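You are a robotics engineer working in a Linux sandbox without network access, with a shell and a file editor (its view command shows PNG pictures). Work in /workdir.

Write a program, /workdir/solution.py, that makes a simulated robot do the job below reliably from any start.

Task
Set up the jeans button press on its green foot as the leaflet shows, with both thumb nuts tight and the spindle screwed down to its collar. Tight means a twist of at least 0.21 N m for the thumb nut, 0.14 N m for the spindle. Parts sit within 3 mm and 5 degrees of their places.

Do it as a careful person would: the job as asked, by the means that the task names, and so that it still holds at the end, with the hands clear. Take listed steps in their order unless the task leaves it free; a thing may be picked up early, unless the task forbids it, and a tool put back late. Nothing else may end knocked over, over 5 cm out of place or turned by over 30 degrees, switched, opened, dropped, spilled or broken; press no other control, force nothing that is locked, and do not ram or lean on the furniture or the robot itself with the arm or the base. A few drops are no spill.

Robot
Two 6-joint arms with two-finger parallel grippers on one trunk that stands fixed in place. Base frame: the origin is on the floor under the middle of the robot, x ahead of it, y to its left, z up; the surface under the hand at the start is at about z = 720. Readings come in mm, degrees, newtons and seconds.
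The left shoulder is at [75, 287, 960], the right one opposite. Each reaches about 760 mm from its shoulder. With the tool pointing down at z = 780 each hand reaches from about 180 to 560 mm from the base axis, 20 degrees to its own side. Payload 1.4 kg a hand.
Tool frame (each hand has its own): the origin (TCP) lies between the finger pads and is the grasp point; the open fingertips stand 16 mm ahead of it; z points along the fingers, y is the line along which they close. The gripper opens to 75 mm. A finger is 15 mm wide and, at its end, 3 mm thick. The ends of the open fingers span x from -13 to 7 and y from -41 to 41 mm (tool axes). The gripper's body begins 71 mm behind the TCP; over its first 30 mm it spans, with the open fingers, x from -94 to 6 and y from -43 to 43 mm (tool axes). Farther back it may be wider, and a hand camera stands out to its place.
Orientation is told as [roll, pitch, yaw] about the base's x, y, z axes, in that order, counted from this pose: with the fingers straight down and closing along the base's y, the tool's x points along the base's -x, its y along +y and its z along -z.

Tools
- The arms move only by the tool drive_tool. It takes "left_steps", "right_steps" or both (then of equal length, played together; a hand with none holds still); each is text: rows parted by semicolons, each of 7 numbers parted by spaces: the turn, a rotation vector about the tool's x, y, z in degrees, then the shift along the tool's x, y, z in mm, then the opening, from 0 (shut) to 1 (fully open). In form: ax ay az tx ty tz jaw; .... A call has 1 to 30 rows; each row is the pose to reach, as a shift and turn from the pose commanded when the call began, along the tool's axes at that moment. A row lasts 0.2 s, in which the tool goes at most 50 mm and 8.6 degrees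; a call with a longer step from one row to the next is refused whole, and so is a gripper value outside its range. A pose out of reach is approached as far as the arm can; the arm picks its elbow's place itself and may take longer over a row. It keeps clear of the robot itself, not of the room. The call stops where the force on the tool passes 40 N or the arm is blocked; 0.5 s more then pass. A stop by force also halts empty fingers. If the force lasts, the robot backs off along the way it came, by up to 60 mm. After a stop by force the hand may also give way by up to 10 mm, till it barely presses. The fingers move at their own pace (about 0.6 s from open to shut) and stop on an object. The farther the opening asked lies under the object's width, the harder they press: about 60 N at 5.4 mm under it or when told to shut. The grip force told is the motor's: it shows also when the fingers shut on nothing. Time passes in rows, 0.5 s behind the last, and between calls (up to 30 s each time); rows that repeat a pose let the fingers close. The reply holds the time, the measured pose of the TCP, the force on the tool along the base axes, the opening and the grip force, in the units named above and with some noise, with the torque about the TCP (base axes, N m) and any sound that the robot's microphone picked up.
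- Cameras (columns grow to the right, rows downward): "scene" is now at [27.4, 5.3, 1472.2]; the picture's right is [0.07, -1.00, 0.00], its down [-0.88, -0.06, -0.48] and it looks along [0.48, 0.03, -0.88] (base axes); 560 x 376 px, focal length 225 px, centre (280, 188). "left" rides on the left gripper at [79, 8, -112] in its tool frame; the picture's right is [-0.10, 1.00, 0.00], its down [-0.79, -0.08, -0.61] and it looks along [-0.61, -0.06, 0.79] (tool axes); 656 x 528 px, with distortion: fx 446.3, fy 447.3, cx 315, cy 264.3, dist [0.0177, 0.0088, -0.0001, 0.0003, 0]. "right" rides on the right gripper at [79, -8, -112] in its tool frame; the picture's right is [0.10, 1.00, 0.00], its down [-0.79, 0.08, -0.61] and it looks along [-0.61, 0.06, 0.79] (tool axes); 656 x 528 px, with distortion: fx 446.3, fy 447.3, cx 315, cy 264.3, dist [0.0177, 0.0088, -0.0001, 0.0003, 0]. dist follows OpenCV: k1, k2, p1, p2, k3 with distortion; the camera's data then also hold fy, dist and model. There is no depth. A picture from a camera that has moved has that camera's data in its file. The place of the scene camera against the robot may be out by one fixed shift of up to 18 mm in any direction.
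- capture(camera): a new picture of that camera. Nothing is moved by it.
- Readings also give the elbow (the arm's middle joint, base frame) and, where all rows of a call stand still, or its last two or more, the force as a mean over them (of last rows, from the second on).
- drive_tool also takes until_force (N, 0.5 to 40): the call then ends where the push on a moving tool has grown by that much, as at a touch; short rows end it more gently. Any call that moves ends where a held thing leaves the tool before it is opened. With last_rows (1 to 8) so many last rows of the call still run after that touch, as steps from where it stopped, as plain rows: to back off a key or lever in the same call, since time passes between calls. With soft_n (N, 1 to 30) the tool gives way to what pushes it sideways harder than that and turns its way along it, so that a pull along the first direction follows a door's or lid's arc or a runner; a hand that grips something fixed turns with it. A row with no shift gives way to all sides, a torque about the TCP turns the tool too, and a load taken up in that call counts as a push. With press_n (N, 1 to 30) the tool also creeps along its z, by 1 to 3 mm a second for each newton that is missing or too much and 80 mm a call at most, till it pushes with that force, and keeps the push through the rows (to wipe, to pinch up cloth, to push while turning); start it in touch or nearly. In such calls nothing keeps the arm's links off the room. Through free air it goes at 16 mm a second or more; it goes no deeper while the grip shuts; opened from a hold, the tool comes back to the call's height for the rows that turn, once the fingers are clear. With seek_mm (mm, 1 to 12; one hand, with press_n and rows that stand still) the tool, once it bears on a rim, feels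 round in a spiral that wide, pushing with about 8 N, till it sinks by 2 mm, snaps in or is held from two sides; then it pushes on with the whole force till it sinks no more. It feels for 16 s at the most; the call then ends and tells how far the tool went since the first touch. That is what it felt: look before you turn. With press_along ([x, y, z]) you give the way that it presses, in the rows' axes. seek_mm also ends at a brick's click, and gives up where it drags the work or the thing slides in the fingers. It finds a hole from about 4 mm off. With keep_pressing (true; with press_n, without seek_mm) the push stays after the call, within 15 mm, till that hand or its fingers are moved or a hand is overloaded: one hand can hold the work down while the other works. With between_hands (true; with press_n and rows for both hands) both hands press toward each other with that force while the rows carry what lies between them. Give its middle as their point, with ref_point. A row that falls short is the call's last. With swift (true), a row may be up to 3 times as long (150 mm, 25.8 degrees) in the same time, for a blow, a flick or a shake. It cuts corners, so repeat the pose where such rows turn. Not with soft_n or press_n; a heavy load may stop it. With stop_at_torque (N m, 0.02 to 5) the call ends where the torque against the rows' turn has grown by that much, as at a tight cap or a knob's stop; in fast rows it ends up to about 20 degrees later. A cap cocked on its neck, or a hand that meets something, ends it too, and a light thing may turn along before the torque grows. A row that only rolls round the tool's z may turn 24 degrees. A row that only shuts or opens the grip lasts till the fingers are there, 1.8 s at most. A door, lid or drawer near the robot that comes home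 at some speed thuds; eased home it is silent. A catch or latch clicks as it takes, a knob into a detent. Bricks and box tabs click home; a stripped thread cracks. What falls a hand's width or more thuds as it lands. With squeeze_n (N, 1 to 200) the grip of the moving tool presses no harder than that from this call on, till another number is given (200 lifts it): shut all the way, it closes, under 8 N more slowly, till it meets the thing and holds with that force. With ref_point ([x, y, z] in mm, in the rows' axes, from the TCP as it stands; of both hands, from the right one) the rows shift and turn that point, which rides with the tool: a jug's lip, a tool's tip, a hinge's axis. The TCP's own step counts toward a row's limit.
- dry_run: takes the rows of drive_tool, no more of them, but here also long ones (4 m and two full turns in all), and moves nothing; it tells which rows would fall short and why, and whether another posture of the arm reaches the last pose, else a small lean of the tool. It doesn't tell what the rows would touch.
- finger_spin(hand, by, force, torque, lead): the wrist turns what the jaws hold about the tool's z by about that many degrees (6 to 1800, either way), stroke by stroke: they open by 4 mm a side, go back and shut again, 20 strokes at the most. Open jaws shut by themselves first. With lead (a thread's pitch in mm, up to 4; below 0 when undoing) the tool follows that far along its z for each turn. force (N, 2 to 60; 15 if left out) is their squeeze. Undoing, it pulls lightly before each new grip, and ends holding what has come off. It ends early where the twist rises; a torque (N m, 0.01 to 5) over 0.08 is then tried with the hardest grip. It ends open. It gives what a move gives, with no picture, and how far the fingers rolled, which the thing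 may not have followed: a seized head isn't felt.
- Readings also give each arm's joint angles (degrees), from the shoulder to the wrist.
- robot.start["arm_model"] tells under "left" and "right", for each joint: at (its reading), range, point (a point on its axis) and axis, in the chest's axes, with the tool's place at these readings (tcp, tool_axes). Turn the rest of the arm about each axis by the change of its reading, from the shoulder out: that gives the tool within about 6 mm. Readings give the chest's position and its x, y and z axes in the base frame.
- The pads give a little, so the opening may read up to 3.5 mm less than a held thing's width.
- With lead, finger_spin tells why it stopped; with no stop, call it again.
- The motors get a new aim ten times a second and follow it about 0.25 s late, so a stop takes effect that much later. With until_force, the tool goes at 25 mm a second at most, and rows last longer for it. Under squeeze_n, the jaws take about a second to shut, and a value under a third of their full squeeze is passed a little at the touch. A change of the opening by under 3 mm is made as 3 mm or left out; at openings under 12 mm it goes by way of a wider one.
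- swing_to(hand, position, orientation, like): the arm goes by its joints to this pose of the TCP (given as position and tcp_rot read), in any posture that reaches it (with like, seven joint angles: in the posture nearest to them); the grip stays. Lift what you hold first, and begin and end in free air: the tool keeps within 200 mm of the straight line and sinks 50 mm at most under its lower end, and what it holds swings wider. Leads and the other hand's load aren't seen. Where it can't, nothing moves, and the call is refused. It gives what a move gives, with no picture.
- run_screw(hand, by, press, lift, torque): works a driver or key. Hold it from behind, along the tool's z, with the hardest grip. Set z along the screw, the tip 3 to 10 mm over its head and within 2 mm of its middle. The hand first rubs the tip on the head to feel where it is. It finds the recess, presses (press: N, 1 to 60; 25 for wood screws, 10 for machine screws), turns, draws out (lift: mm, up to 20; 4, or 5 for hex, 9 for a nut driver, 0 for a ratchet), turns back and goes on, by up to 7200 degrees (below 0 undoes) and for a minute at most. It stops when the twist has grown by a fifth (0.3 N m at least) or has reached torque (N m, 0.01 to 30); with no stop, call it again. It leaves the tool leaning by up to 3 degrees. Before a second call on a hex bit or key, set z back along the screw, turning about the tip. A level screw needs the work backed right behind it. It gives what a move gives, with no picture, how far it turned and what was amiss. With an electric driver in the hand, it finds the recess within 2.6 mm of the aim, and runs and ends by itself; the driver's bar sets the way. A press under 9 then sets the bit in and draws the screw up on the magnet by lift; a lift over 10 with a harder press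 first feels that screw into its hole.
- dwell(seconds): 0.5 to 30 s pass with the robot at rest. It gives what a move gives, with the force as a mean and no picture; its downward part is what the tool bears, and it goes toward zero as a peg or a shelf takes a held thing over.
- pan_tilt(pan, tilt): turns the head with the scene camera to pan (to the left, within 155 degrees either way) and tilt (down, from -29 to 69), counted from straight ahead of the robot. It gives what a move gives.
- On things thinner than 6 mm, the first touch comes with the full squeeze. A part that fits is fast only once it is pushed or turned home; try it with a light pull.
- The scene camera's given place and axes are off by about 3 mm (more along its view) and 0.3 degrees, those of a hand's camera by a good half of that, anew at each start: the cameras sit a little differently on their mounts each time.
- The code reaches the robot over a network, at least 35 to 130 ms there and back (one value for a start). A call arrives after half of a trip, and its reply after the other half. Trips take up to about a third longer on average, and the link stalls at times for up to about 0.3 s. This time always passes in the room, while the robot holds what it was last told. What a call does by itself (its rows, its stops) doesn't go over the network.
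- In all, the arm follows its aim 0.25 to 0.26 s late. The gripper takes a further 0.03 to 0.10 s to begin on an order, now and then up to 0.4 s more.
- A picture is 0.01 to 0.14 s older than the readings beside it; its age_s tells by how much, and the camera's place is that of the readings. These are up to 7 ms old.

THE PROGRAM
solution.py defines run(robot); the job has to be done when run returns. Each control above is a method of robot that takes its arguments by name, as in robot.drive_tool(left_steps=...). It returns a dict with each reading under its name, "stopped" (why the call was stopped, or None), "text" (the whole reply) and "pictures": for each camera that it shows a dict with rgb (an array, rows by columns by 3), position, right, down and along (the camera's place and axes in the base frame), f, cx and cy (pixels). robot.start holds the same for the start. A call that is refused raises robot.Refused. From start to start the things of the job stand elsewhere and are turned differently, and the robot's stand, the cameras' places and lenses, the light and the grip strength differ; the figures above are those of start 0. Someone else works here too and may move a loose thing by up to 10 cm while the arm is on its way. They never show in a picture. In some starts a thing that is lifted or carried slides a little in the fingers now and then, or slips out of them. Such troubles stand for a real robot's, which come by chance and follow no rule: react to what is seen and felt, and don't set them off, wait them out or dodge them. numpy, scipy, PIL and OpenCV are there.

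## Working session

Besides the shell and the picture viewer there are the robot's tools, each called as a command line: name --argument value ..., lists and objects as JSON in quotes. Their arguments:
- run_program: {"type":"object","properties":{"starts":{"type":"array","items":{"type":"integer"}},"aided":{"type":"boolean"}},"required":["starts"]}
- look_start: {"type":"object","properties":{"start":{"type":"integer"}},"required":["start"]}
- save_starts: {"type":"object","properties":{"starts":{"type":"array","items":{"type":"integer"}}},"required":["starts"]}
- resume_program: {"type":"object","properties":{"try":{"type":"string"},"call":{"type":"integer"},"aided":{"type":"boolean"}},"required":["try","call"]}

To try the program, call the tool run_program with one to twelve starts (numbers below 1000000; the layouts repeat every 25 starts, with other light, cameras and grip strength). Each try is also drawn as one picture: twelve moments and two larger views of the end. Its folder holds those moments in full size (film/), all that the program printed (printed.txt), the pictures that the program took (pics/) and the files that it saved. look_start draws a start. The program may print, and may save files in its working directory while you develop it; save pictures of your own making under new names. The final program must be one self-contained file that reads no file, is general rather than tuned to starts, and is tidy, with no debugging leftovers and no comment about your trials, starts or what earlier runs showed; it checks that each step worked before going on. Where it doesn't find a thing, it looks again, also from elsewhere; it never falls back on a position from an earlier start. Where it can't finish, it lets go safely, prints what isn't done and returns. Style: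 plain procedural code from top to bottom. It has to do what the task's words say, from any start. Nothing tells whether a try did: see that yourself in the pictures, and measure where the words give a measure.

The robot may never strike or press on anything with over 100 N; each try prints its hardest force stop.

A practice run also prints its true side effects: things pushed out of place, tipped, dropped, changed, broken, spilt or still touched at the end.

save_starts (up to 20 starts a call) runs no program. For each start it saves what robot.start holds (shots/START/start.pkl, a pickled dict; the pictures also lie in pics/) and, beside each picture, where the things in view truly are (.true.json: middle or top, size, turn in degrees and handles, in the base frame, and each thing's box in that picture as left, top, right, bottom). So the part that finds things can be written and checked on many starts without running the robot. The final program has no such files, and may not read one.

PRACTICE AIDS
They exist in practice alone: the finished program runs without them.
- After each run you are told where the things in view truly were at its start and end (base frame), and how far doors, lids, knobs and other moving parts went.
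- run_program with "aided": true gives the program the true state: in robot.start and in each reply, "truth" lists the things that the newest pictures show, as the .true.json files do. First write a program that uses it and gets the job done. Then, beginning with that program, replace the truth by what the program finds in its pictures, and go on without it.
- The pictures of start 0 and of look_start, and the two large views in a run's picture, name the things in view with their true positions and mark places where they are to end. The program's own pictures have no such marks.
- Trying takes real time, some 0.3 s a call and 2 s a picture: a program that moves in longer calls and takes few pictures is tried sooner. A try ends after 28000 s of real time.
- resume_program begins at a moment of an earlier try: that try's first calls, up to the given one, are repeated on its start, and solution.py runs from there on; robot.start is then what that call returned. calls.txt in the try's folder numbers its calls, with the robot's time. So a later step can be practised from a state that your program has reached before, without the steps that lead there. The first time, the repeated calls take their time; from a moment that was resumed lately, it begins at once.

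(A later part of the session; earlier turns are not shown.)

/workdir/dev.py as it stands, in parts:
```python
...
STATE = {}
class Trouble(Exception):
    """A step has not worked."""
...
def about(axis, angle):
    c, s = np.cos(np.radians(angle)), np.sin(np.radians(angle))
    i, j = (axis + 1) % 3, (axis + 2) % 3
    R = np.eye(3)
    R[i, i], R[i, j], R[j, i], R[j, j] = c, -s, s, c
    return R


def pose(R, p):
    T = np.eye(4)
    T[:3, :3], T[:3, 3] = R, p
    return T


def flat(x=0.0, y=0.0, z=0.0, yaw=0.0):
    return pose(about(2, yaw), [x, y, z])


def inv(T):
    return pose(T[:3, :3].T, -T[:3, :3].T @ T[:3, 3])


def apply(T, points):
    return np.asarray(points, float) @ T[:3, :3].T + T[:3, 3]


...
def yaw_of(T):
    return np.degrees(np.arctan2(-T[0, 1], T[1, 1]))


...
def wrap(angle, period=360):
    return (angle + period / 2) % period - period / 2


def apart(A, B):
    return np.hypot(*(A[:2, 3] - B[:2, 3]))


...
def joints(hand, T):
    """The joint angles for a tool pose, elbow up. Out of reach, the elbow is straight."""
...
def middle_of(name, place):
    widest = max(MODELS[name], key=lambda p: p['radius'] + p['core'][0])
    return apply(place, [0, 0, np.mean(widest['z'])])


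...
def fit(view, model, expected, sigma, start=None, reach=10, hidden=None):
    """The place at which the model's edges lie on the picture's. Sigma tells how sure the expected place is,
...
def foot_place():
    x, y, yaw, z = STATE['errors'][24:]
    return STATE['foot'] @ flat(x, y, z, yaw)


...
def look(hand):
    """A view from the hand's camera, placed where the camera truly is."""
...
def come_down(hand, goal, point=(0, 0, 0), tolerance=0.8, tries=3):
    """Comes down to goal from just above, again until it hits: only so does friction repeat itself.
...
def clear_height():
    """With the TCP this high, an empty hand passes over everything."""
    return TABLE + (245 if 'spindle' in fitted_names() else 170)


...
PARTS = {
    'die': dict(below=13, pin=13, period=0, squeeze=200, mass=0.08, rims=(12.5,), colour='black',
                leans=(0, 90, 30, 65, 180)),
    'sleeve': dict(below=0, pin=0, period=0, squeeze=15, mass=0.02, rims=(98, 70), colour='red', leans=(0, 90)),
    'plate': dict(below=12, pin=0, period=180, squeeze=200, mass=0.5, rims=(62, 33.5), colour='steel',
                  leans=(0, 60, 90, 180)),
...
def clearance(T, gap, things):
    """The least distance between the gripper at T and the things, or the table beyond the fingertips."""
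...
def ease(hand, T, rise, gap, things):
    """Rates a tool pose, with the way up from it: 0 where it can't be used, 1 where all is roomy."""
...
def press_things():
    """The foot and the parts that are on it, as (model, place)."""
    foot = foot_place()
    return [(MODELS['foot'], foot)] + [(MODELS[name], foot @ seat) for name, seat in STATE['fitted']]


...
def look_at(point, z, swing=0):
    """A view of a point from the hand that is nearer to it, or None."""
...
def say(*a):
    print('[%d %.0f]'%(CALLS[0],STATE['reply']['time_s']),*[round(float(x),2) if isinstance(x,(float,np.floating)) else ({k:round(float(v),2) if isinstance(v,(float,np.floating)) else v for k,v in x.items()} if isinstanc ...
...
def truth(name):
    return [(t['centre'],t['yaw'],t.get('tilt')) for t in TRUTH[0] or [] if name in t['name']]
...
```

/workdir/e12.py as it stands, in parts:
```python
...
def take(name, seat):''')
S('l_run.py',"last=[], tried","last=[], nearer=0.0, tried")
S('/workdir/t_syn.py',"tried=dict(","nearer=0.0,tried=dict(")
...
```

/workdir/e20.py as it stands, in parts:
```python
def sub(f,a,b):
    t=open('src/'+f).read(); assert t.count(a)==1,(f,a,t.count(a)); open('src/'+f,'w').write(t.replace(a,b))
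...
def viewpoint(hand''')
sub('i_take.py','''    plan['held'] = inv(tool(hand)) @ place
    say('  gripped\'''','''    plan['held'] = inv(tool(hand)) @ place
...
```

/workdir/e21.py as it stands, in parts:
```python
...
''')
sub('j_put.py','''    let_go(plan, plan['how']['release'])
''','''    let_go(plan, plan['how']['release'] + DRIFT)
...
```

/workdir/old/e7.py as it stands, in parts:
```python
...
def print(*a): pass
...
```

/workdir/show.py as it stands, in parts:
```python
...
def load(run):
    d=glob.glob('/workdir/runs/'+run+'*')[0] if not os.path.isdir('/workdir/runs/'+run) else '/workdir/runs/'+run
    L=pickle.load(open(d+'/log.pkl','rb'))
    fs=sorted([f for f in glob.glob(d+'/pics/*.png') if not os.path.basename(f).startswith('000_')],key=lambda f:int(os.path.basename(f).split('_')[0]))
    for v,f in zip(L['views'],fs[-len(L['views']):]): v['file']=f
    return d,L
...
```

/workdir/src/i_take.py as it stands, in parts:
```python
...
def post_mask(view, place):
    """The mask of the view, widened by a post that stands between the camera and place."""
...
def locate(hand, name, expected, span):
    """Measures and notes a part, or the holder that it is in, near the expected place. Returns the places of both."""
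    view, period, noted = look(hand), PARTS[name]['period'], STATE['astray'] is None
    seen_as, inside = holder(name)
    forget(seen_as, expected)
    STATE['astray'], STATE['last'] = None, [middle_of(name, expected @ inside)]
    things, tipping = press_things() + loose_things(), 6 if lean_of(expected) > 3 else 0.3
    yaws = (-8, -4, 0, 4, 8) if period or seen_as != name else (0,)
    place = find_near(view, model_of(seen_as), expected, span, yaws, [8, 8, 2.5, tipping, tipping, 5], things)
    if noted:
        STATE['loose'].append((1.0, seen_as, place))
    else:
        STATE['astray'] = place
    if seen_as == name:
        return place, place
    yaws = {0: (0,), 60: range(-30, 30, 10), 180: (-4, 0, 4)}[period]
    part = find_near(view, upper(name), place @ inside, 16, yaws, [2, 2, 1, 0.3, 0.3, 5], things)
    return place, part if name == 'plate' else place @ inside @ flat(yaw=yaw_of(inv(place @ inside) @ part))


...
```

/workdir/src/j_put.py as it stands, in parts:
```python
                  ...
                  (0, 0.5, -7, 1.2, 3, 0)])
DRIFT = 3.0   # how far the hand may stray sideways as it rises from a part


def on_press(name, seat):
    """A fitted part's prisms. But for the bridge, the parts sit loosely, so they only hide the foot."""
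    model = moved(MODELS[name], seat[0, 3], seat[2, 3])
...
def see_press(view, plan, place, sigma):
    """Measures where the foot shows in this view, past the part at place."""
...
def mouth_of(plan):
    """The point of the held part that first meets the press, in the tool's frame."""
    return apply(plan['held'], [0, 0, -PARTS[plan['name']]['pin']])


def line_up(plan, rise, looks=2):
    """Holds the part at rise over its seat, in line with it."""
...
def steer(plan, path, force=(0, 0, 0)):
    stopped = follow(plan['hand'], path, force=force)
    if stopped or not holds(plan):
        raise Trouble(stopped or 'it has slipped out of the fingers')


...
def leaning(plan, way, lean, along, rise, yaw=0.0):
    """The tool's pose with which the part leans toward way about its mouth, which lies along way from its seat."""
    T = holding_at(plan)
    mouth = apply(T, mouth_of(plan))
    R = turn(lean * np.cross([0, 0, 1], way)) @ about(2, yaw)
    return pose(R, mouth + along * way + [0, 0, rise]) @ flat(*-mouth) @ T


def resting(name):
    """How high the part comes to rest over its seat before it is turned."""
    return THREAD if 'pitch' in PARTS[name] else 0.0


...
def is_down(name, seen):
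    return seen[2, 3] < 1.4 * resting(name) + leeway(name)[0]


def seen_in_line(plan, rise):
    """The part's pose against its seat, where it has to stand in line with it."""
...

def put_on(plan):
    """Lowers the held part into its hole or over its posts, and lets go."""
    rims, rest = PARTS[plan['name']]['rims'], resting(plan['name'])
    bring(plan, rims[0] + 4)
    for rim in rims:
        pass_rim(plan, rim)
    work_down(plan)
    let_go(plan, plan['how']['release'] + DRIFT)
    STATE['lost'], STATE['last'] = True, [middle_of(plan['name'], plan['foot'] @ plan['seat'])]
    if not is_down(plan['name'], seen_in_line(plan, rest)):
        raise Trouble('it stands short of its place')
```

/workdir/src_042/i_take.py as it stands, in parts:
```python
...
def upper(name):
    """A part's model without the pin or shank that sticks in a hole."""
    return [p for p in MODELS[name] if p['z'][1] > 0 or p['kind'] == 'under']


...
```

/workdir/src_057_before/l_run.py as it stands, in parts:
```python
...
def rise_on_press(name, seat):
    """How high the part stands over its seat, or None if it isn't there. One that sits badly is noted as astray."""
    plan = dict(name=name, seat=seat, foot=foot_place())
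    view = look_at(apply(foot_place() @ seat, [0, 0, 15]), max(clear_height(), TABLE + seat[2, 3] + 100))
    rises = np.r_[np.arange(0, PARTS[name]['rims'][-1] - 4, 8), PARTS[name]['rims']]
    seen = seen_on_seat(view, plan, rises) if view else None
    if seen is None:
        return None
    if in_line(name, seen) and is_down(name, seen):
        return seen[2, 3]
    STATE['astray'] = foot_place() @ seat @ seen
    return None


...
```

```bash
cd /workdir && cat > e22.py <<'E'
exec(open('e20.py').read().split('# pinch')[0])
sub('j_put.py','''def put_on(plan):''','''def die_is_in(seat):
    """Looks from two sides, as a cocked die may seem seated from one. A cocked one is noted as astray."""
    plan, poses, shares = dict(name='die', foot=foot_place()), [seat] + [seat @ T for T in COCKED], 0
    for swing in (0, -70):
        view = look_at(apply(foot_place() @ seat, [0, 0, 15]), clear_height(), swing)
        if view is None:
            raise Trouble('no hand can look at it')
        see_press(view, plan, foot_place() @ seat, 1)
        hidden = post_mask(view, plan['foot'] @ seat)
        fits = [fit(view, upper('die'), plan['foot'] @ T, [0.7] * 3 + [2] * 3, reach=5, hidden=hidden) for T in poses]
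        shares += np.array([found['share'] for found in fits]) / 2
    best = shares.argmax()
    say('  die in?', round(shares[0], 2), round(shares[1:].max(), 2), best, 'TRUE', truth('cup die'))  #D
    if best and shares[best] > 0.5:
        STATE['astray'] = foot_place() @ poses[best]
    return not best and shares[best] > 0.6


def put_on(plan):''')
sub('j_put.py','''    if not is_down(plan['name'], seen_in_line(plan, rest)):
''','''    if not (die_is_in(plan['seat']) if name == 'die' else is_down(name, seen_in_line(plan, resting(name)))):
''')
sub('j_put.py','''    rims, rest = PARTS[plan['name']]['rims'], resting(plan['name'])
''','''    name, rims = plan['name'], PARTS[plan['name']]['rims']
''')
sub('j_put.py',"[middle_of(plan['name'], plan['foot'] @ plan['seat'])]","[middle_of(name, plan['foot'] @ plan['seat'])]")
sub('j_put.py','''as it rises from a part
''','''as it rises from a part
# The poses against its seat in which the die can jam in the mouth of its hole.
COCKED = [flat(yaw=yaw) @ pose(about(1, lean), [aside, 0, rise])
          for lean, aside, rise in ((27, 4.3, 7.5), (15, 3.5, 6)) for yaw in range(0, 360, 15)]
''')
sub('l_run.py','''    plan = dict(name=name, seat=seat, foot=foot_place())
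    view = look_at''','''    if name == 'die':
        return 0.0 if STATE['astray'] is None and die_is_in(seat) else None
    plan = dict(name=name, seat=seat, foot=foot_place())
    view = look_at''')
sub('i_take.py','''    view, period, noted = look(hand)''','''    if name == 'die' and apart(expected, foot_place()) < 8:   # in its hole, where it was seen from two sides
        STATE['astray'] = None
        return expected, expected
    view, period, noted = look(hand)''')
E
python3 e22.py && cat > x21.py <<'E'

COUNT = [0]; true_pass_rim, true_work_down = pass_rim, work_down
def pass_rim(plan, rim):
    if COUNT[0] >= 2: return true_pass_rim(plan, rim)
    line_up(plan, 17)
def work_down(plan):
    if COUNT[0] >= 2: return true_work_down(plan)
    rng = np.random.default_rng(int(abs(STATE['errors'][0]) * 1e6) + COUNT[0]); COUNT[0] += 1
    ways = []
    for yaw in range(0, 360, 15):
        way = apply(flat(yaw=yaw), [1, 0, 0]); T = leaning(plan, way, 22, -1.5, 10)
        if ease(plan['hand'], T, 25, 36, press_things()) > 0.03: ways.append(way)
    if not ways:
        say('COCK none'); true_pass_rim(plan, 12.5); return true_work_down(plan)
    way = ways[rng.integers(len(ways))]
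    say('COCK', len(ways), round(wrap(np.degrees(np.arctan2(way[1], way[0])) - yaw_of(foot_place()))))
    come_down(plan['hand'], leaning(plan, way, 22, -1.0, 18), mouth_of(plan), 1.2)
    steer(plan, [leaning(plan, way, 22, -1.0, z) for z in (16, 14, 12, 10, 9)], [0, 0, -1])
STEPS = STEPS[:1]
E
python3 build.py x21.py
```

```text
2314 lines
```

run_program --starts '[114,102,106,119,121,101]' --aided true

```text
start 114: the program ran to its end; ended at 241 s after 153 calls; force stops 0; side effects: none; picture: runs/059_start114/film.png
truly, at the start (base frame, mm): cup die middle [440.0, -306.0, 756.0], turned -110.0 degrees; punch plate middle [617.0, 0.0, 743.0], turned -148.0 degrees; bridge middle [535.0, 81.0, 733.0], turned 62.0 degrees; spring sleeve middle [674.0, -120.0, 738.0], turned 168.0 degrees; spring sleeve middle [570.0, 223.0, 738.0], turned -18.0 degrees; thumb nut middle [349.0, -8.0, 728.0], turned 148.0 degrees; thumb nut middle [400.0, -80.0, 728.0], turned 176.0 degrees; spindle middle [411.0, -386.0, 765.0], turned -110.0 degrees; die block middle [425.0, -349.0, 738.0], turned -110.0 degrees; scrap tray middle [136.0, -454.0, 737.0], turned -135.0 degrees; plate rest middle [617.0, 0.0, 731.0], turned -148.0 degrees
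truly, at the end (base frame, mm): cup die middle [472.0, -119.0, 742.0], turned -150.0 degrees; punch plate middle [617.0, 0.0, 743.0], turned -148.0 degrees; bridge middle [535.0, 81.0, 733.0], turned 62.0 degrees; spring sleeve middle [674.0, -120.0, 738.0], turned 168.0 degrees; spring sleeve middle [570.0, 223.0, 738.0], turned -18.0 degrees; thumb nut middle [349.0, -8.0, 728.0], turned 148.0 degrees; thumb nut middle [400.0, -80.0, 728.0], turned 176.0 degrees; spindle middle [411.0, -386.0, 765.0], turned -110.0 degrees; die block middle [425.0, -348.0, 738.0], turned -110.0 degrees; scrap tray middle [136.0, -454.0, 737.0], turned -135.0 degrees
The die: it stands short of its place.
The die: it stands short of its place.
The press is set up.

start 102: the program ran to its end; ended at 257 s after 163 calls; force stops 0; side effects: none; picture: runs/059_start102/film.png
truly, at the start (base frame, mm): cup die middle [496.0, -81.0, 756.0], turned -109.0 degrees; punch plate middle [455.0, 237.0, 743.0], turned -74.0 degrees; bridge middle [558.0, 76.0, 733.0], turned -12.0 degrees; spring sleeve middle [263.0, 108.0, 738.0], turned 20.0 degrees; spring sleeve middle [462.0, 346.0, 738.0], turned -69.0 degrees; thumb nut middle [353.0, -103.0, 728.0], turned 59.0 degrees; thumb nut middle [340.0, -181.0, 728.0], turned 149.0 degrees; spindle middle [468.0, -161.0, 765.0], turned -109.0 degrees; die block middle [481.0, -123.0, 738.0], turned -109.0 degrees; plate rest middle [455.0, 237.0, 731.0], turned -74.0 degrees
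truly, at the end (base frame, mm): cup die middle [417.0, 50.0, 742.0], turned -141.0 degrees; punch plate middle [455.0, 237.0, 743.0], turned -74.0 degrees; bridge middle [558.0, 76.0, 733.0], turned -12.0 degrees; spring sleeve middle [263.0, 108.0, 738.0], turned 20.0 degrees; spring sleeve middle [462.0, 346.0, 738.0], turned -69.0 degrees; thumb nut middle [353.0, -103.0, 728.0], turned 59.0 degrees; thumb nut middle [340.0, -181.0, 728.0], turned 149.0 degrees; spindle middle [468.0, -161.0, 765.0], turned -110.0 degrees; scrap tray middle [417.0, -425.0, 737.0], turned -90.0 degrees; clamp nut middle [407.0, -650.0, 869.0], turned -90.0 degrees; plate rest middle [455.0, 237.0, 731.0], turned -74.0 degrees; grader lid middle [407.0, -650.0, 844.0], turned -90.0 degrees; red sieve middle [407.0, -650.0, 822.0], turned -90.0 degrees; cracked sieve middle [407.0, -650.0, 801.0], turned -90.0 degrees
The die: it stands short of its place.
The die: it stands short of its place.
The press is set up.

start 106: the program ran to its end; ended at 248 s after 159 calls; force stops 2, the hardest at 53 N; side effects: none; picture: runs/059_start106/film.png
truly, at the start (base frame, mm): cup die middle [519.0, -196.0, 756.0], turned -78.0 degrees; punch plate middle [690.0, 260.0, 743.0], turned -89.0 degrees; bridge middle [463.0, 402.0, 733.0], turned -80.0 degrees; spring sleeve middle [423.0, 282.0, 738.0], turned -63.0 degrees; spring sleeve middle [410.0, 22.0, 738.0], turned 10.0 degrees; thumb nut middle [412.0, 149.0, 728.0], turned -139.0 degrees; thumb nut middle [649.0, 21.0, 728.0], turned -150.0 degrees; spindle middle [536.0, -279.0, 765.0], turned -78.0 degrees; die block middle [528.0, -240.0, 738.0], turned -78.0 degrees
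truly, at the end (base frame, mm): cup die middle [517.0, 50.0, 742.0], turned 21.0 degrees; punch plate middle [690.0, 260.0, 743.0], turned -89.0 degrees; bridge middle [463.0, 402.0, 733.0], turned -80.0 degrees; spring sleeve middle [423.0, 282.0, 738.0], turned -63.0 degrees; spring sleeve middle [410.0, 22.0, 738.0], turned 10.0 degrees; thumb nut middle [412.0, 149.0, 728.0], turned -139.0 degrees; thumb nut middle [649.0, 21.0, 728.0], turned -150.0 degrees; spindle middle [535.0, -276.0, 765.0], turned -78.0 degrees; clamp nut middle [507.0, -650.0, 869.0], turned -90.0 degrees; scrap tray middle [517.0, -425.0, 737.0], turned -90.0 degrees; die block middle [526.0, -237.0, 738.0], turned -78.0 degrees; grader lid middle [507.0, -650.0, 844.0], turned -90.0 degrees
The die: it stands short of its place.
The die: the left hand was stopped: stopped in row 5 (left hand): the force on the tool passed its limit at 53 N (the readings are from after the stop); the commanded pose is now the measured one.
The press is set up.

start 119: the program ran to its end; ended at 242 s after 162 calls; force stops 4, the hardest at 44 N; side effects: none; picture: runs/059_start119/film.png
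truly, at the start (base frame, mm): cup die middle [399.0, -35.0, 756.0], turned -79.0 degrees; punch plate middle [631.0, 272.0, 743.0], turned -89.0 degrees; bridge middle [428.0, 392.0, 733.0], turned -134.0 degrees; spring sleeve middle [369.0, 210.0, 738.0], turned -168.0 degrees; spring sleeve middle [319.0, 349.0, 738.0], turned -88.0 degrees; thumb nut middle [564.0, 67.0, 728.0], turned -119.0 degrees; thumb nut middle [530.0, -120.0, 728.0], turned 167.0 degrees; spindle middle [415.0, -119.0, 765.0], turned -79.0 degrees; die block middle [408.0, -80.0, 738.0], turned -79.0 degrees; plate rest middle [631.0, 272.0, 731.0], turned -89.0 degrees
truly, at the end (base frame, mm): cup die middle [468.0, 100.0, 742.0], turned -11.0 degrees; punch plate middle [631.0, 272.0, 743.0], turned -89.0 degrees; bridge middle [428.0, 392.0, 733.0], turned -134.0 degrees; spring sleeve middle [369.0, 210.0, 738.0], turned -168.0 degrees; spring sleeve middle [319.0, 349.0, 738.0], turned -88.0 degrees; thumb nut middle [564.0, 67.0, 728.0], turned -119.0 degrees; thumb nut middle [530.0, -120.0, 728.0], turned 167.0 degrees; spindle middle [414.0, -119.0, 765.0], turned -78.0 degrees; clamp nut middle [457.0, -600.0, 869.0], turned -90.0 degrees; scrap tray middle [467.0, -375.0, 737.0], turned -90.0 degrees; grader lid middle [457.0, -600.0, 844.0], turned -90.0 degrees; red sieve middle [457.0, -600.0, 822.0], turned -90.0 degrees; cracked sieve middle [457.0, -600.0, 801.0], turned -90.0 degrees; blue sieve middle [457.0, -600.0, 780.0], turned -90.0 degrees; die block middle [406.0, -79.0, 738.0], turned -78.0 degrees
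The die: it stands short of its place.
The die: it stands short of its place.
The die: the left hand was stopped: stopped in row 4 (left hand): the force on the tool passed its limit at 44 N (the readings are from after the stop); the commanded pose is now the measured one.
The die: the left hand was stopped: stopped in row 3 (left hand): the force on the tool passed its limit at 43 N (the readings are from after the stop); the commanded pose is now the measured one.
The press is set up.

start 121: the program ran to its end; ended at 251 s after 161 calls; force stops 6, the hardest at 53 N; side effects: none; picture: runs/059_start121/film.png
truly, at the start (base frame, mm): cup die middle [501.0, -78.0, 756.0], turned -76.0 degrees; punch plate middle [413.0, 347.0, 743.0], turned -58.0 degrees; bridge middle [547.0, 197.0, 733.0], turned 162.0 degrees; spring sleeve middle [516.0, 57.0, 738.0], turned -145.0 degrees; spring sleeve middle [429.0, -73.0, 738.0], turned 118.0 degrees; thumb nut middle [322.0, -116.0, 728.0], turned 0.0 degrees; thumb nut middle [606.0, 3.0, 728.0], turned 35.0 degrees; spindle middle [522.0, -160.0, 765.0], turned -76.0 degrees; clamp nut middle [407.0, -600.0, 869.0], turned -90.0 degrees; grader lid middle [407.0, -600.0, 844.0], turned -90.0 degrees; red sieve middle [407.0, -600.0, 822.0], turned -90.0 degrees; cracked sieve middle [407.0, -600.0, 801.0], turned -90.0 degrees; blue sieve middle [407.0, -600.0, 780.0], turned -90.0 degrees; scrap tray middle [417.0, -375.0, 737.0], turned -90.0 degrees; green sieve middle [407.0, -600.0, 759.0], turned -90.0 degrees; grader base middle [407.0, -600.0, 795.0], turned -90.0 degrees
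truly, at the end (base frame, mm): cup die middle [417.0, 100.0, 742.0], turned -86.0 degrees; punch plate middle [413.0, 347.0, 743.0], turned -58.0 degrees; bridge middle [547.0, 197.0, 733.0], turned 162.0 degrees; spring sleeve middle [516.0, 57.0, 738.0], turned -145.0 degrees; spring sleeve middle [429.0, -73.0, 738.0], turned 118.0 degrees; thumb nut middle [322.0, -116.0, 728.0], turned 0.0 degrees; thumb nut middle [606.0, 3.0, 728.0], turned 35.0 degrees; spindle middle [522.0, -160.0, 765.0], turned -75.0 degrees; clamp nut middle [407.0, -600.0, 869.0], turned -90.0 degrees; grader lid middle [407.0, -600.0, 844.0], turned -90.0 degrees; scrap tray middle [417.0, -375.0, 737.0], turned -90.0 degrees; plate rest middle [413.0, 347.0, 731.0], turned -58.0 degrees; red sieve middle [407.0, -600.0, 822.0], turned -90.0 degrees; cracked sieve middle [407.0, -600.0, 801.0], turned -90.0 degrees; blue sieve middle [407.0, -600.0, 780.0], turned -90.0 degrees; green sieve middle [407.0, -600.0, 759.0], turned -90.0 degrees
The die: it stands short of its place.
The die: it stands short of its place.
The die: the left hand was stopped: stopped in row 4 (left hand): the force on the tool passed its limit at 47 N (the readings are from after the stop); the commanded pose is now the measured one.
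The die: the left hand was stopped: stopped in row 3 (left hand): the force on the tool passed its limit at 46 N (the readings are from after the stop); the commanded pose is now the measured one.
The die: the left hand was stopped: stopped in row 3 (left hand): the force on the tool passed its limit at 45 N (the readings are from after the stop); the commanded pose is now the measured one.
The press is set up.

start 101: the program ran to its end; ended at 282 s after 179 calls; force stops 9, the hardest at 55 N; side effects: none; picture: runs/059_start101/film.png
truly, at the start (base frame, mm): cup die middle [566.0, -102.0, 756.0], turned -106.0 degrees; punch plate middle [549.0, 328.0, 743.0], turned -84.0 degrees; bridge middle [343.0, 193.0, 733.0], turned 101.0 degrees; spring sleeve middle [374.0, 60.0, 738.0], turned -5.0 degrees; thumb nut middle [379.0, -48.0, 728.0], turned -180.0 degrees; thumb nut middle [561.0, 152.0, 728.0], turned 73.0 degrees; spindle middle [542.0, -184.0, 765.0], turned -106.0 degrees; clamp nut middle [457.0, -600.0, 869.0], turned -90.0 degrees; grader lid middle [457.0, -600.0, 844.0], turned -90.0 degrees; red sieve middle [457.0, -600.0, 822.0], turned -90.0 degrees; cracked sieve middle [457.0, -600.0, 801.0], turned -90.0 degrees; scrap tray middle [467.0, -375.0, 737.0], turned -90.0 degrees; blue sieve middle [457.0, -600.0, 780.0], turned -90.0 degrees; green sieve middle [457.0, -600.0, 759.0], turned -90.0 degrees; grader base middle [457.0, -600.0, 795.0], turned -90.0 degrees; plate rest middle [549.0, 328.0, 731.0], turned -84.0 degrees
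truly, at the end (base frame, mm): cup die middle [467.0, 100.0, 742.0], turned -56.0 degrees; punch plate middle [549.0, 328.0, 743.0], turned -84.0 degrees; bridge middle [343.0, 193.0, 733.0], turned 101.0 degrees; spring sleeve middle [652.0, 336.0, 738.0], turned 149.0 degrees; spring sleeve middle [374.0, 60.0, 738.0], turned -5.0 degrees; thumb nut middle [379.0, -48.0, 728.0], turned -180.0 degrees; thumb nut middle [561.0, 152.0, 728.0], turned 73.0 degrees; spindle middle [542.0, -183.0, 765.0], turned -106.0 degrees; clamp nut middle [457.0, -600.0, 869.0], turned -90.0 degrees; grader lid middle [457.0, -600.0, 844.0], turned -90.0 degrees; scrap tray middle [467.0, -375.0, 737.0], turned -90.0 degrees; red sieve middle [457.0, -600.0, 822.0], turned -90.0 degrees; cracked sieve middle [457.0, -600.0, 801.0], turned -90.0 degrees; plate rest middle [549.0, 328.0, 731.0], turned -84.0 degrees; blue sieve middle [457.0, -600.0, 780.0], turned -90.0 degrees
The die: the left hand was stopped: stopped in row 5 (left hand): the force on the tool passed its limit at 50 N (the readings are from after the stop); the commanded pose is now the measured one.
The die: the left hand was stopped: stopped in row 4 (left hand): the force on the tool passed its limit at 53 N (the readings are from after the stop); the commanded pose is now the measured one.
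The die: the left hand was stopped: stopped in row 4 (left hand): the force on the tool passed its limit at 51 N (the readings are from after the stop); the commanded pose is now the measured one.
The die: the left hand was stopped: stopped in row 4 (left hand): the force on the tool passed its limit at 46 N (the readings are from after the stop); the commanded pose is now the measured one.
The die: the left hand was stopped: stopped in row 5 (left hand): the force on the tool passed its limit at 40 N (the readings are from after the stop); the commanded pose is now the measured one.
The die: it stands short of its place.
The press is set up.
```

```bash
cd /workdir; cat > t_stop.py <<'E'
from dev import *
import sys,re
for r in sys.argv[1:]:
    L=pickle.load(open('runs/%s/log.pkl'%r,'rb')); lines=open('runs/%s/debug.txt'%r).read().splitlines(); STATE.clear(); STATE.update(L['state']); STATE['clouds']={}
    for t in L['trace']:
        if t['stopped'] and 'force' in t['stopped']:
            prev=[l for l in lines if int(l[1:].split()[0])<t['call'] and 'STOP' not in l][-1]
            T=t['tool']; print(r[-3:],t['call'],t['hand'][0],'q',joints(t['hand'],t['read']).round(),'tcp',(inv(foot_place())@T)[:3,3].round(),'F',np.round(t['F']),'clear %.0f'%clearance(T,t['gap'],press_things()),'|',' '.join(prev.split()[2:5]))
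E
python3 t_stop.py 059_start106 059_start119 059_start121 059_start101 058_start124 058_start106 | tr -s ' '; grep -E "COCK|plan|die in" runs/059_start121/debug.txt | cut -c1-130
```

```text
106 102 l q [-31. 45. 86. 20. 10. 31.] tcp [-1. 15. 75.] F [1. 1. 1.] clear 0 | down 1 [0.5
106 103 l q [-31. 46. 83. 25. 8. 31.] tcp [-1. 17. 77.] F [1. 0. 1.] clear 0 | TROUBLE die the
119 149 l q [-30. 33. 112. 3. 16. 26.] tcp [-0. 5. 78.] F [-0. -1. -0.] clear -0 | pushed rise 1.05
119 150 l q [-30. 33. 110. 6. 15. 26.] tcp [-1. 6. 78.] F [-1. -0. 0.] clear 0 | TROUBLE die the
119 152 l q [-30. 33. 110. 7. 14. 26.] tcp [-1. 7. 79.] F [-2. 0. -0.] clear 0 | TROUBLE die the
119 153 l q [-30. 33. 109. 8. 14. 26.] tcp [-1. 8. 79.] F [-0. -0. 0.] clear 1 | TROUBLE die the
121 145 l q [-35. 26. 126. -5. 19. 26.] tcp [-0. 6. 74.] F [-1. -5. 8.] clear -1 | pushed rise 1.18
121 146 l q [-34. 26. 124. -3. 18. 26.] tcp [-0. 7. 74.] F [ 0. 2. -1.] clear -1 | TROUBLE die the
121 148 l q [-33. 26. 122. 1. 16. 26.] tcp [-0. 9. 75.] F [-0. -0. -0.] clear -2 | TROUBLE die the
121 149 l q [-33. 26. 121. 4. 14. 26.] tcp [-1. 11. 76.] F [-2. -1. 2.] clear -1 | TROUBLE die the
121 151 l q [-33. 27. 120. 5. 13. 26.] tcp [-1. 12. 76.] F [-2. 1. 0.] clear -2 | TROUBLE die the
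121 152 l q [-32. 26. 118. 11. 9. 26.] tcp [-3. 17. 81.] F [-3. 3. 0.] clear -0 | TROUBLE die the
101 81 l q [-30. 35. 101. 18. 14. 28.] tcp [ 1. 2. 80.] F [-2. -0. 1.] clear -1 | down 1 [
101 82 l q [-30. 36. 99. 20. 14. 28.] tcp [ 0. 4. 81.] F [ 0. -0. -0.] clear -1 | TROUBLE die the
101 84 l q [-30. 37. 97. 24. 13. 28.] tcp [ 1. 5. 81.] F [-3. 2. 1.] clear -1 | TROUBLE die the
101 85 l q [-30. 38. 95. 26. 12. 28.] tcp [ 1. 6. 82.] F [-1. 1. 2.] clear -1 | TROUBLE die the
101 87 l q [-29. 39. 92. 30. 11. 28.] tcp [ 1. 7. 83.] F [0. 1. 1.] clear -1 | TROUBLE die the
101 88 l q [-29. 40. 90. 33. 10. 28.] tcp [ 2. 8. 84.] F [ 2. -2. -0.] clear -1 | TROUBLE die the
101 90 l q [-29. 41. 87. 36. 10. 28.] tcp [ 2. 10. 85.] F [-1. 0. 1.] clear -0 | TROUBLE die the
101 91 l q [-29. 43. 83. 41. 9. 28.] tcp [ 1. 13. 87.] F [-2. -1. 4.] clear -0 | TROUBLE die the
101 93 l q [-29. 45. 79. 46. 9. 28.] tcp [ 3. 14. 90.] F [ 2. -2. 1.] clear 1 | TROUBLE die the
124 242 r q [ 25. 47. 79. 51. -15. -71.] tcp [-1. 8. 84.] F [ 2. 2. -0.] clear -1 | seen die 0.89
124 243 r q [ 25. 47. 75. 56. -15. -71.] tcp [-3. 9. 90.] F [10. 6. 2.] clear 1 | TROUBLE die the
106 77 l q [-28. 50. 69. 39. -2. 22.] tcp [-4. 12. 98.] F [2. 0. 0.] clear 1 | seen die 0.25
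[47 71] plan {'name': 'die', 'hand': 'right', 'tilt': 20, 'ease': 0.44, 'seat_yaw': 358.74, 'yaw': 25.0} [28, 3, 0, 0.0, 0.0, 5.0]
[73 108] COCK 1 91
[88 134]   die in? 0.16 0.62 31 TRUE [([414.0, 100.0, 749.0], -100.0, 21)]
[88 134] plan {'name': 'die', 'hand': 'left', 'tilt': 30, 'ease': 0.53, 'seat_yaw': 358.74, 'yaw': 338.74} [28, 3, 0, 0.0, 0.0, 5.
[102 160] COCK 1 91
[115 181]   die in? 0.17 0.79 32 TRUE [([414.0, 100.0, 750.0], -82.0, 20)]
[115 181] plan {'name': 'die', 'hand': 'left', 'tilt': 45, 'ease': 0.52, 'seat_yaw': 358.74, 'yaw': 3.74} [28, 3, 0, 0.0, 0.0, 5.0
[159 246]   die in? 0.61 0.39 0 TRUE [([417.0, 100.0, 742.0], -86.0, 0)]
```

```bash
cd /workdir; ls; wc -l src/*.py
```

```text
build.py
cal.py
dev.py
e1.py
e10.py
e11.py
e12.py
e2.py
e20.py
e21.py
e22.py
e3.py
e4.py
e5.py
e6.py
e7.py
e8.py
e9.py
endsheet.py
final_051.py
final_056.py
footfits.pkl
geo.py
geo2.py
geo3.py
kin.py
lib0.py
lint.py
mc0.txt
mc1.txt
mc2.txt
mc3.txt
mc4.txt
mc5.txt
off.py
old
parts.py
pics
runs
sheet.py
shots
show.py
solution.py
src
src_039
src_041
src_042
src_044
src_046
src_047
src_048
src_049
src_050
src_051
src_056
src_057_before
st.py
start0
sub.py
t_any.py
t_any2.py
t_any3.py
t_b.py
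t_body.py
t_body2.py
t_cd.py
t_cd2.py
t_cd3.py
t_cock.py
t_die.py
t_die2.py
t_down.py
t_drop.py
t_far.py
t_lay.py
t_map.py
t_map2.py
t_mc.py
t_meet.py
t_off.py
t_plan.py
t_plan2.py
t_reach.py
t_rel.py
t_scene.py
t_stop.py
t_syn.py
t_syn2.py
t_turn.py
t_up.py
t_up2.py
t_wide.py
tq.py
tr.py
tr2.py
v
vis.py
x1.py
x10.py
x11.py
x12.py
x15.py
x16.py
x17.py
x18.py
x19.py
x20.py
x21.py
x3.py
x4.py
x5.py
x6.py
x7.py
x8.py
x9.py
zoom.py
   157 src/a_base.py
   111 src/b_models.py
   310 src/c_vision.py
    84 src/d_survey.py
    90 src/e_calib.py
   190 src/f_motion.py
   355 src/g_plan.py
   228 src/h_find.py
   198 src/i_take.py
   276 src/j_put.py
   134 src/k_screw.py
   109 src/l_run.py
    53 src/z_debug.py
  2295 total
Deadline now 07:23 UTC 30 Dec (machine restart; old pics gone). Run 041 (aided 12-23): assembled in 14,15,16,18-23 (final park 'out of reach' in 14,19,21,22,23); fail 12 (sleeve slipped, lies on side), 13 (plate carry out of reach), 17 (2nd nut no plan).
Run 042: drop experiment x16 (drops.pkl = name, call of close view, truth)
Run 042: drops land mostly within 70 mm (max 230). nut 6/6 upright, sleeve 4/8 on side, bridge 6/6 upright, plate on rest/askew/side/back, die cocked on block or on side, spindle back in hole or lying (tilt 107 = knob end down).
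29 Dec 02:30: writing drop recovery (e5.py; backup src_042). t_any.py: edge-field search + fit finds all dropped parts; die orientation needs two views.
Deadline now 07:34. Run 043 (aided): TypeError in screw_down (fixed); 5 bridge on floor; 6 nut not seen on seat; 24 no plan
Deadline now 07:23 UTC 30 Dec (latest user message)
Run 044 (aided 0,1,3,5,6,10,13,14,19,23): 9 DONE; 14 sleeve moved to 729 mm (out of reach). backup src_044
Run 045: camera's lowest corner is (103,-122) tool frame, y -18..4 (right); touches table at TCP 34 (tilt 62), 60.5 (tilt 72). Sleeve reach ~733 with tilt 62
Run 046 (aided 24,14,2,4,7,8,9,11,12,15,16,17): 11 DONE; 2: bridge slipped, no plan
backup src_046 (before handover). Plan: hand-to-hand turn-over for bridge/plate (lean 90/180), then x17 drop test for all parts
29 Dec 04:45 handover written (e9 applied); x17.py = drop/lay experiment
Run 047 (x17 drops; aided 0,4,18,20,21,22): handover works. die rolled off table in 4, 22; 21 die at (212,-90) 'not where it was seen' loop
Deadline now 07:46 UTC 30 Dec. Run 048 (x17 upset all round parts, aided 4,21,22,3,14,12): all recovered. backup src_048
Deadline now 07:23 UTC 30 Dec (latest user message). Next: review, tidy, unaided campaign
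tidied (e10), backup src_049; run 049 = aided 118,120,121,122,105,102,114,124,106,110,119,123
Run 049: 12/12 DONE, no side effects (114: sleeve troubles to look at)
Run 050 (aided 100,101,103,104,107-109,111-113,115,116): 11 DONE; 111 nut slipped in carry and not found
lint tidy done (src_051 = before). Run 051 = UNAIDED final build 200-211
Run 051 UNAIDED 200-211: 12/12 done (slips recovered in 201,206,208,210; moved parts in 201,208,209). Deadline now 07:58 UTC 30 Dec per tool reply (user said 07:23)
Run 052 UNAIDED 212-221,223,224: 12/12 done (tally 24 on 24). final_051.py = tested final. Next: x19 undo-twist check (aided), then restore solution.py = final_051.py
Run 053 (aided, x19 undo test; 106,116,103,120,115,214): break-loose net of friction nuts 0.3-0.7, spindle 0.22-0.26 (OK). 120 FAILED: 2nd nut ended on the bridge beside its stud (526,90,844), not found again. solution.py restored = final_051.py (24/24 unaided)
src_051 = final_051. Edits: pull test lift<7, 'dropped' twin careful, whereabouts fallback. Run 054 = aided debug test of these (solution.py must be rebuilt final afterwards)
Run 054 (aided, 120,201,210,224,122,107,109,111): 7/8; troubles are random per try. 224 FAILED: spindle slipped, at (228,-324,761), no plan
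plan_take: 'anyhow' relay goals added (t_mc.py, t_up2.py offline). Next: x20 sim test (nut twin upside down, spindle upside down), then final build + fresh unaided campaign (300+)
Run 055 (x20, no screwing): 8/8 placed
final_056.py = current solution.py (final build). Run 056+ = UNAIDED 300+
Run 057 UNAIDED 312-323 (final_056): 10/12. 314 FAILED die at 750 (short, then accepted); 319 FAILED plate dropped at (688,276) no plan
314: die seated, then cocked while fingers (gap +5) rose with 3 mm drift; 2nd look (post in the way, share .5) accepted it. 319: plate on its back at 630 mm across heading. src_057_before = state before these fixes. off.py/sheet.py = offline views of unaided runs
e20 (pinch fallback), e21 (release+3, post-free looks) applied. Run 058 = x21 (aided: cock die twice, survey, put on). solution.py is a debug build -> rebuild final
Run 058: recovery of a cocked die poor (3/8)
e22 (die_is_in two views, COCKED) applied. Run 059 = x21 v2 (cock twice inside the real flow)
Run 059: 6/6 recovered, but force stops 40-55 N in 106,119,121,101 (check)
```

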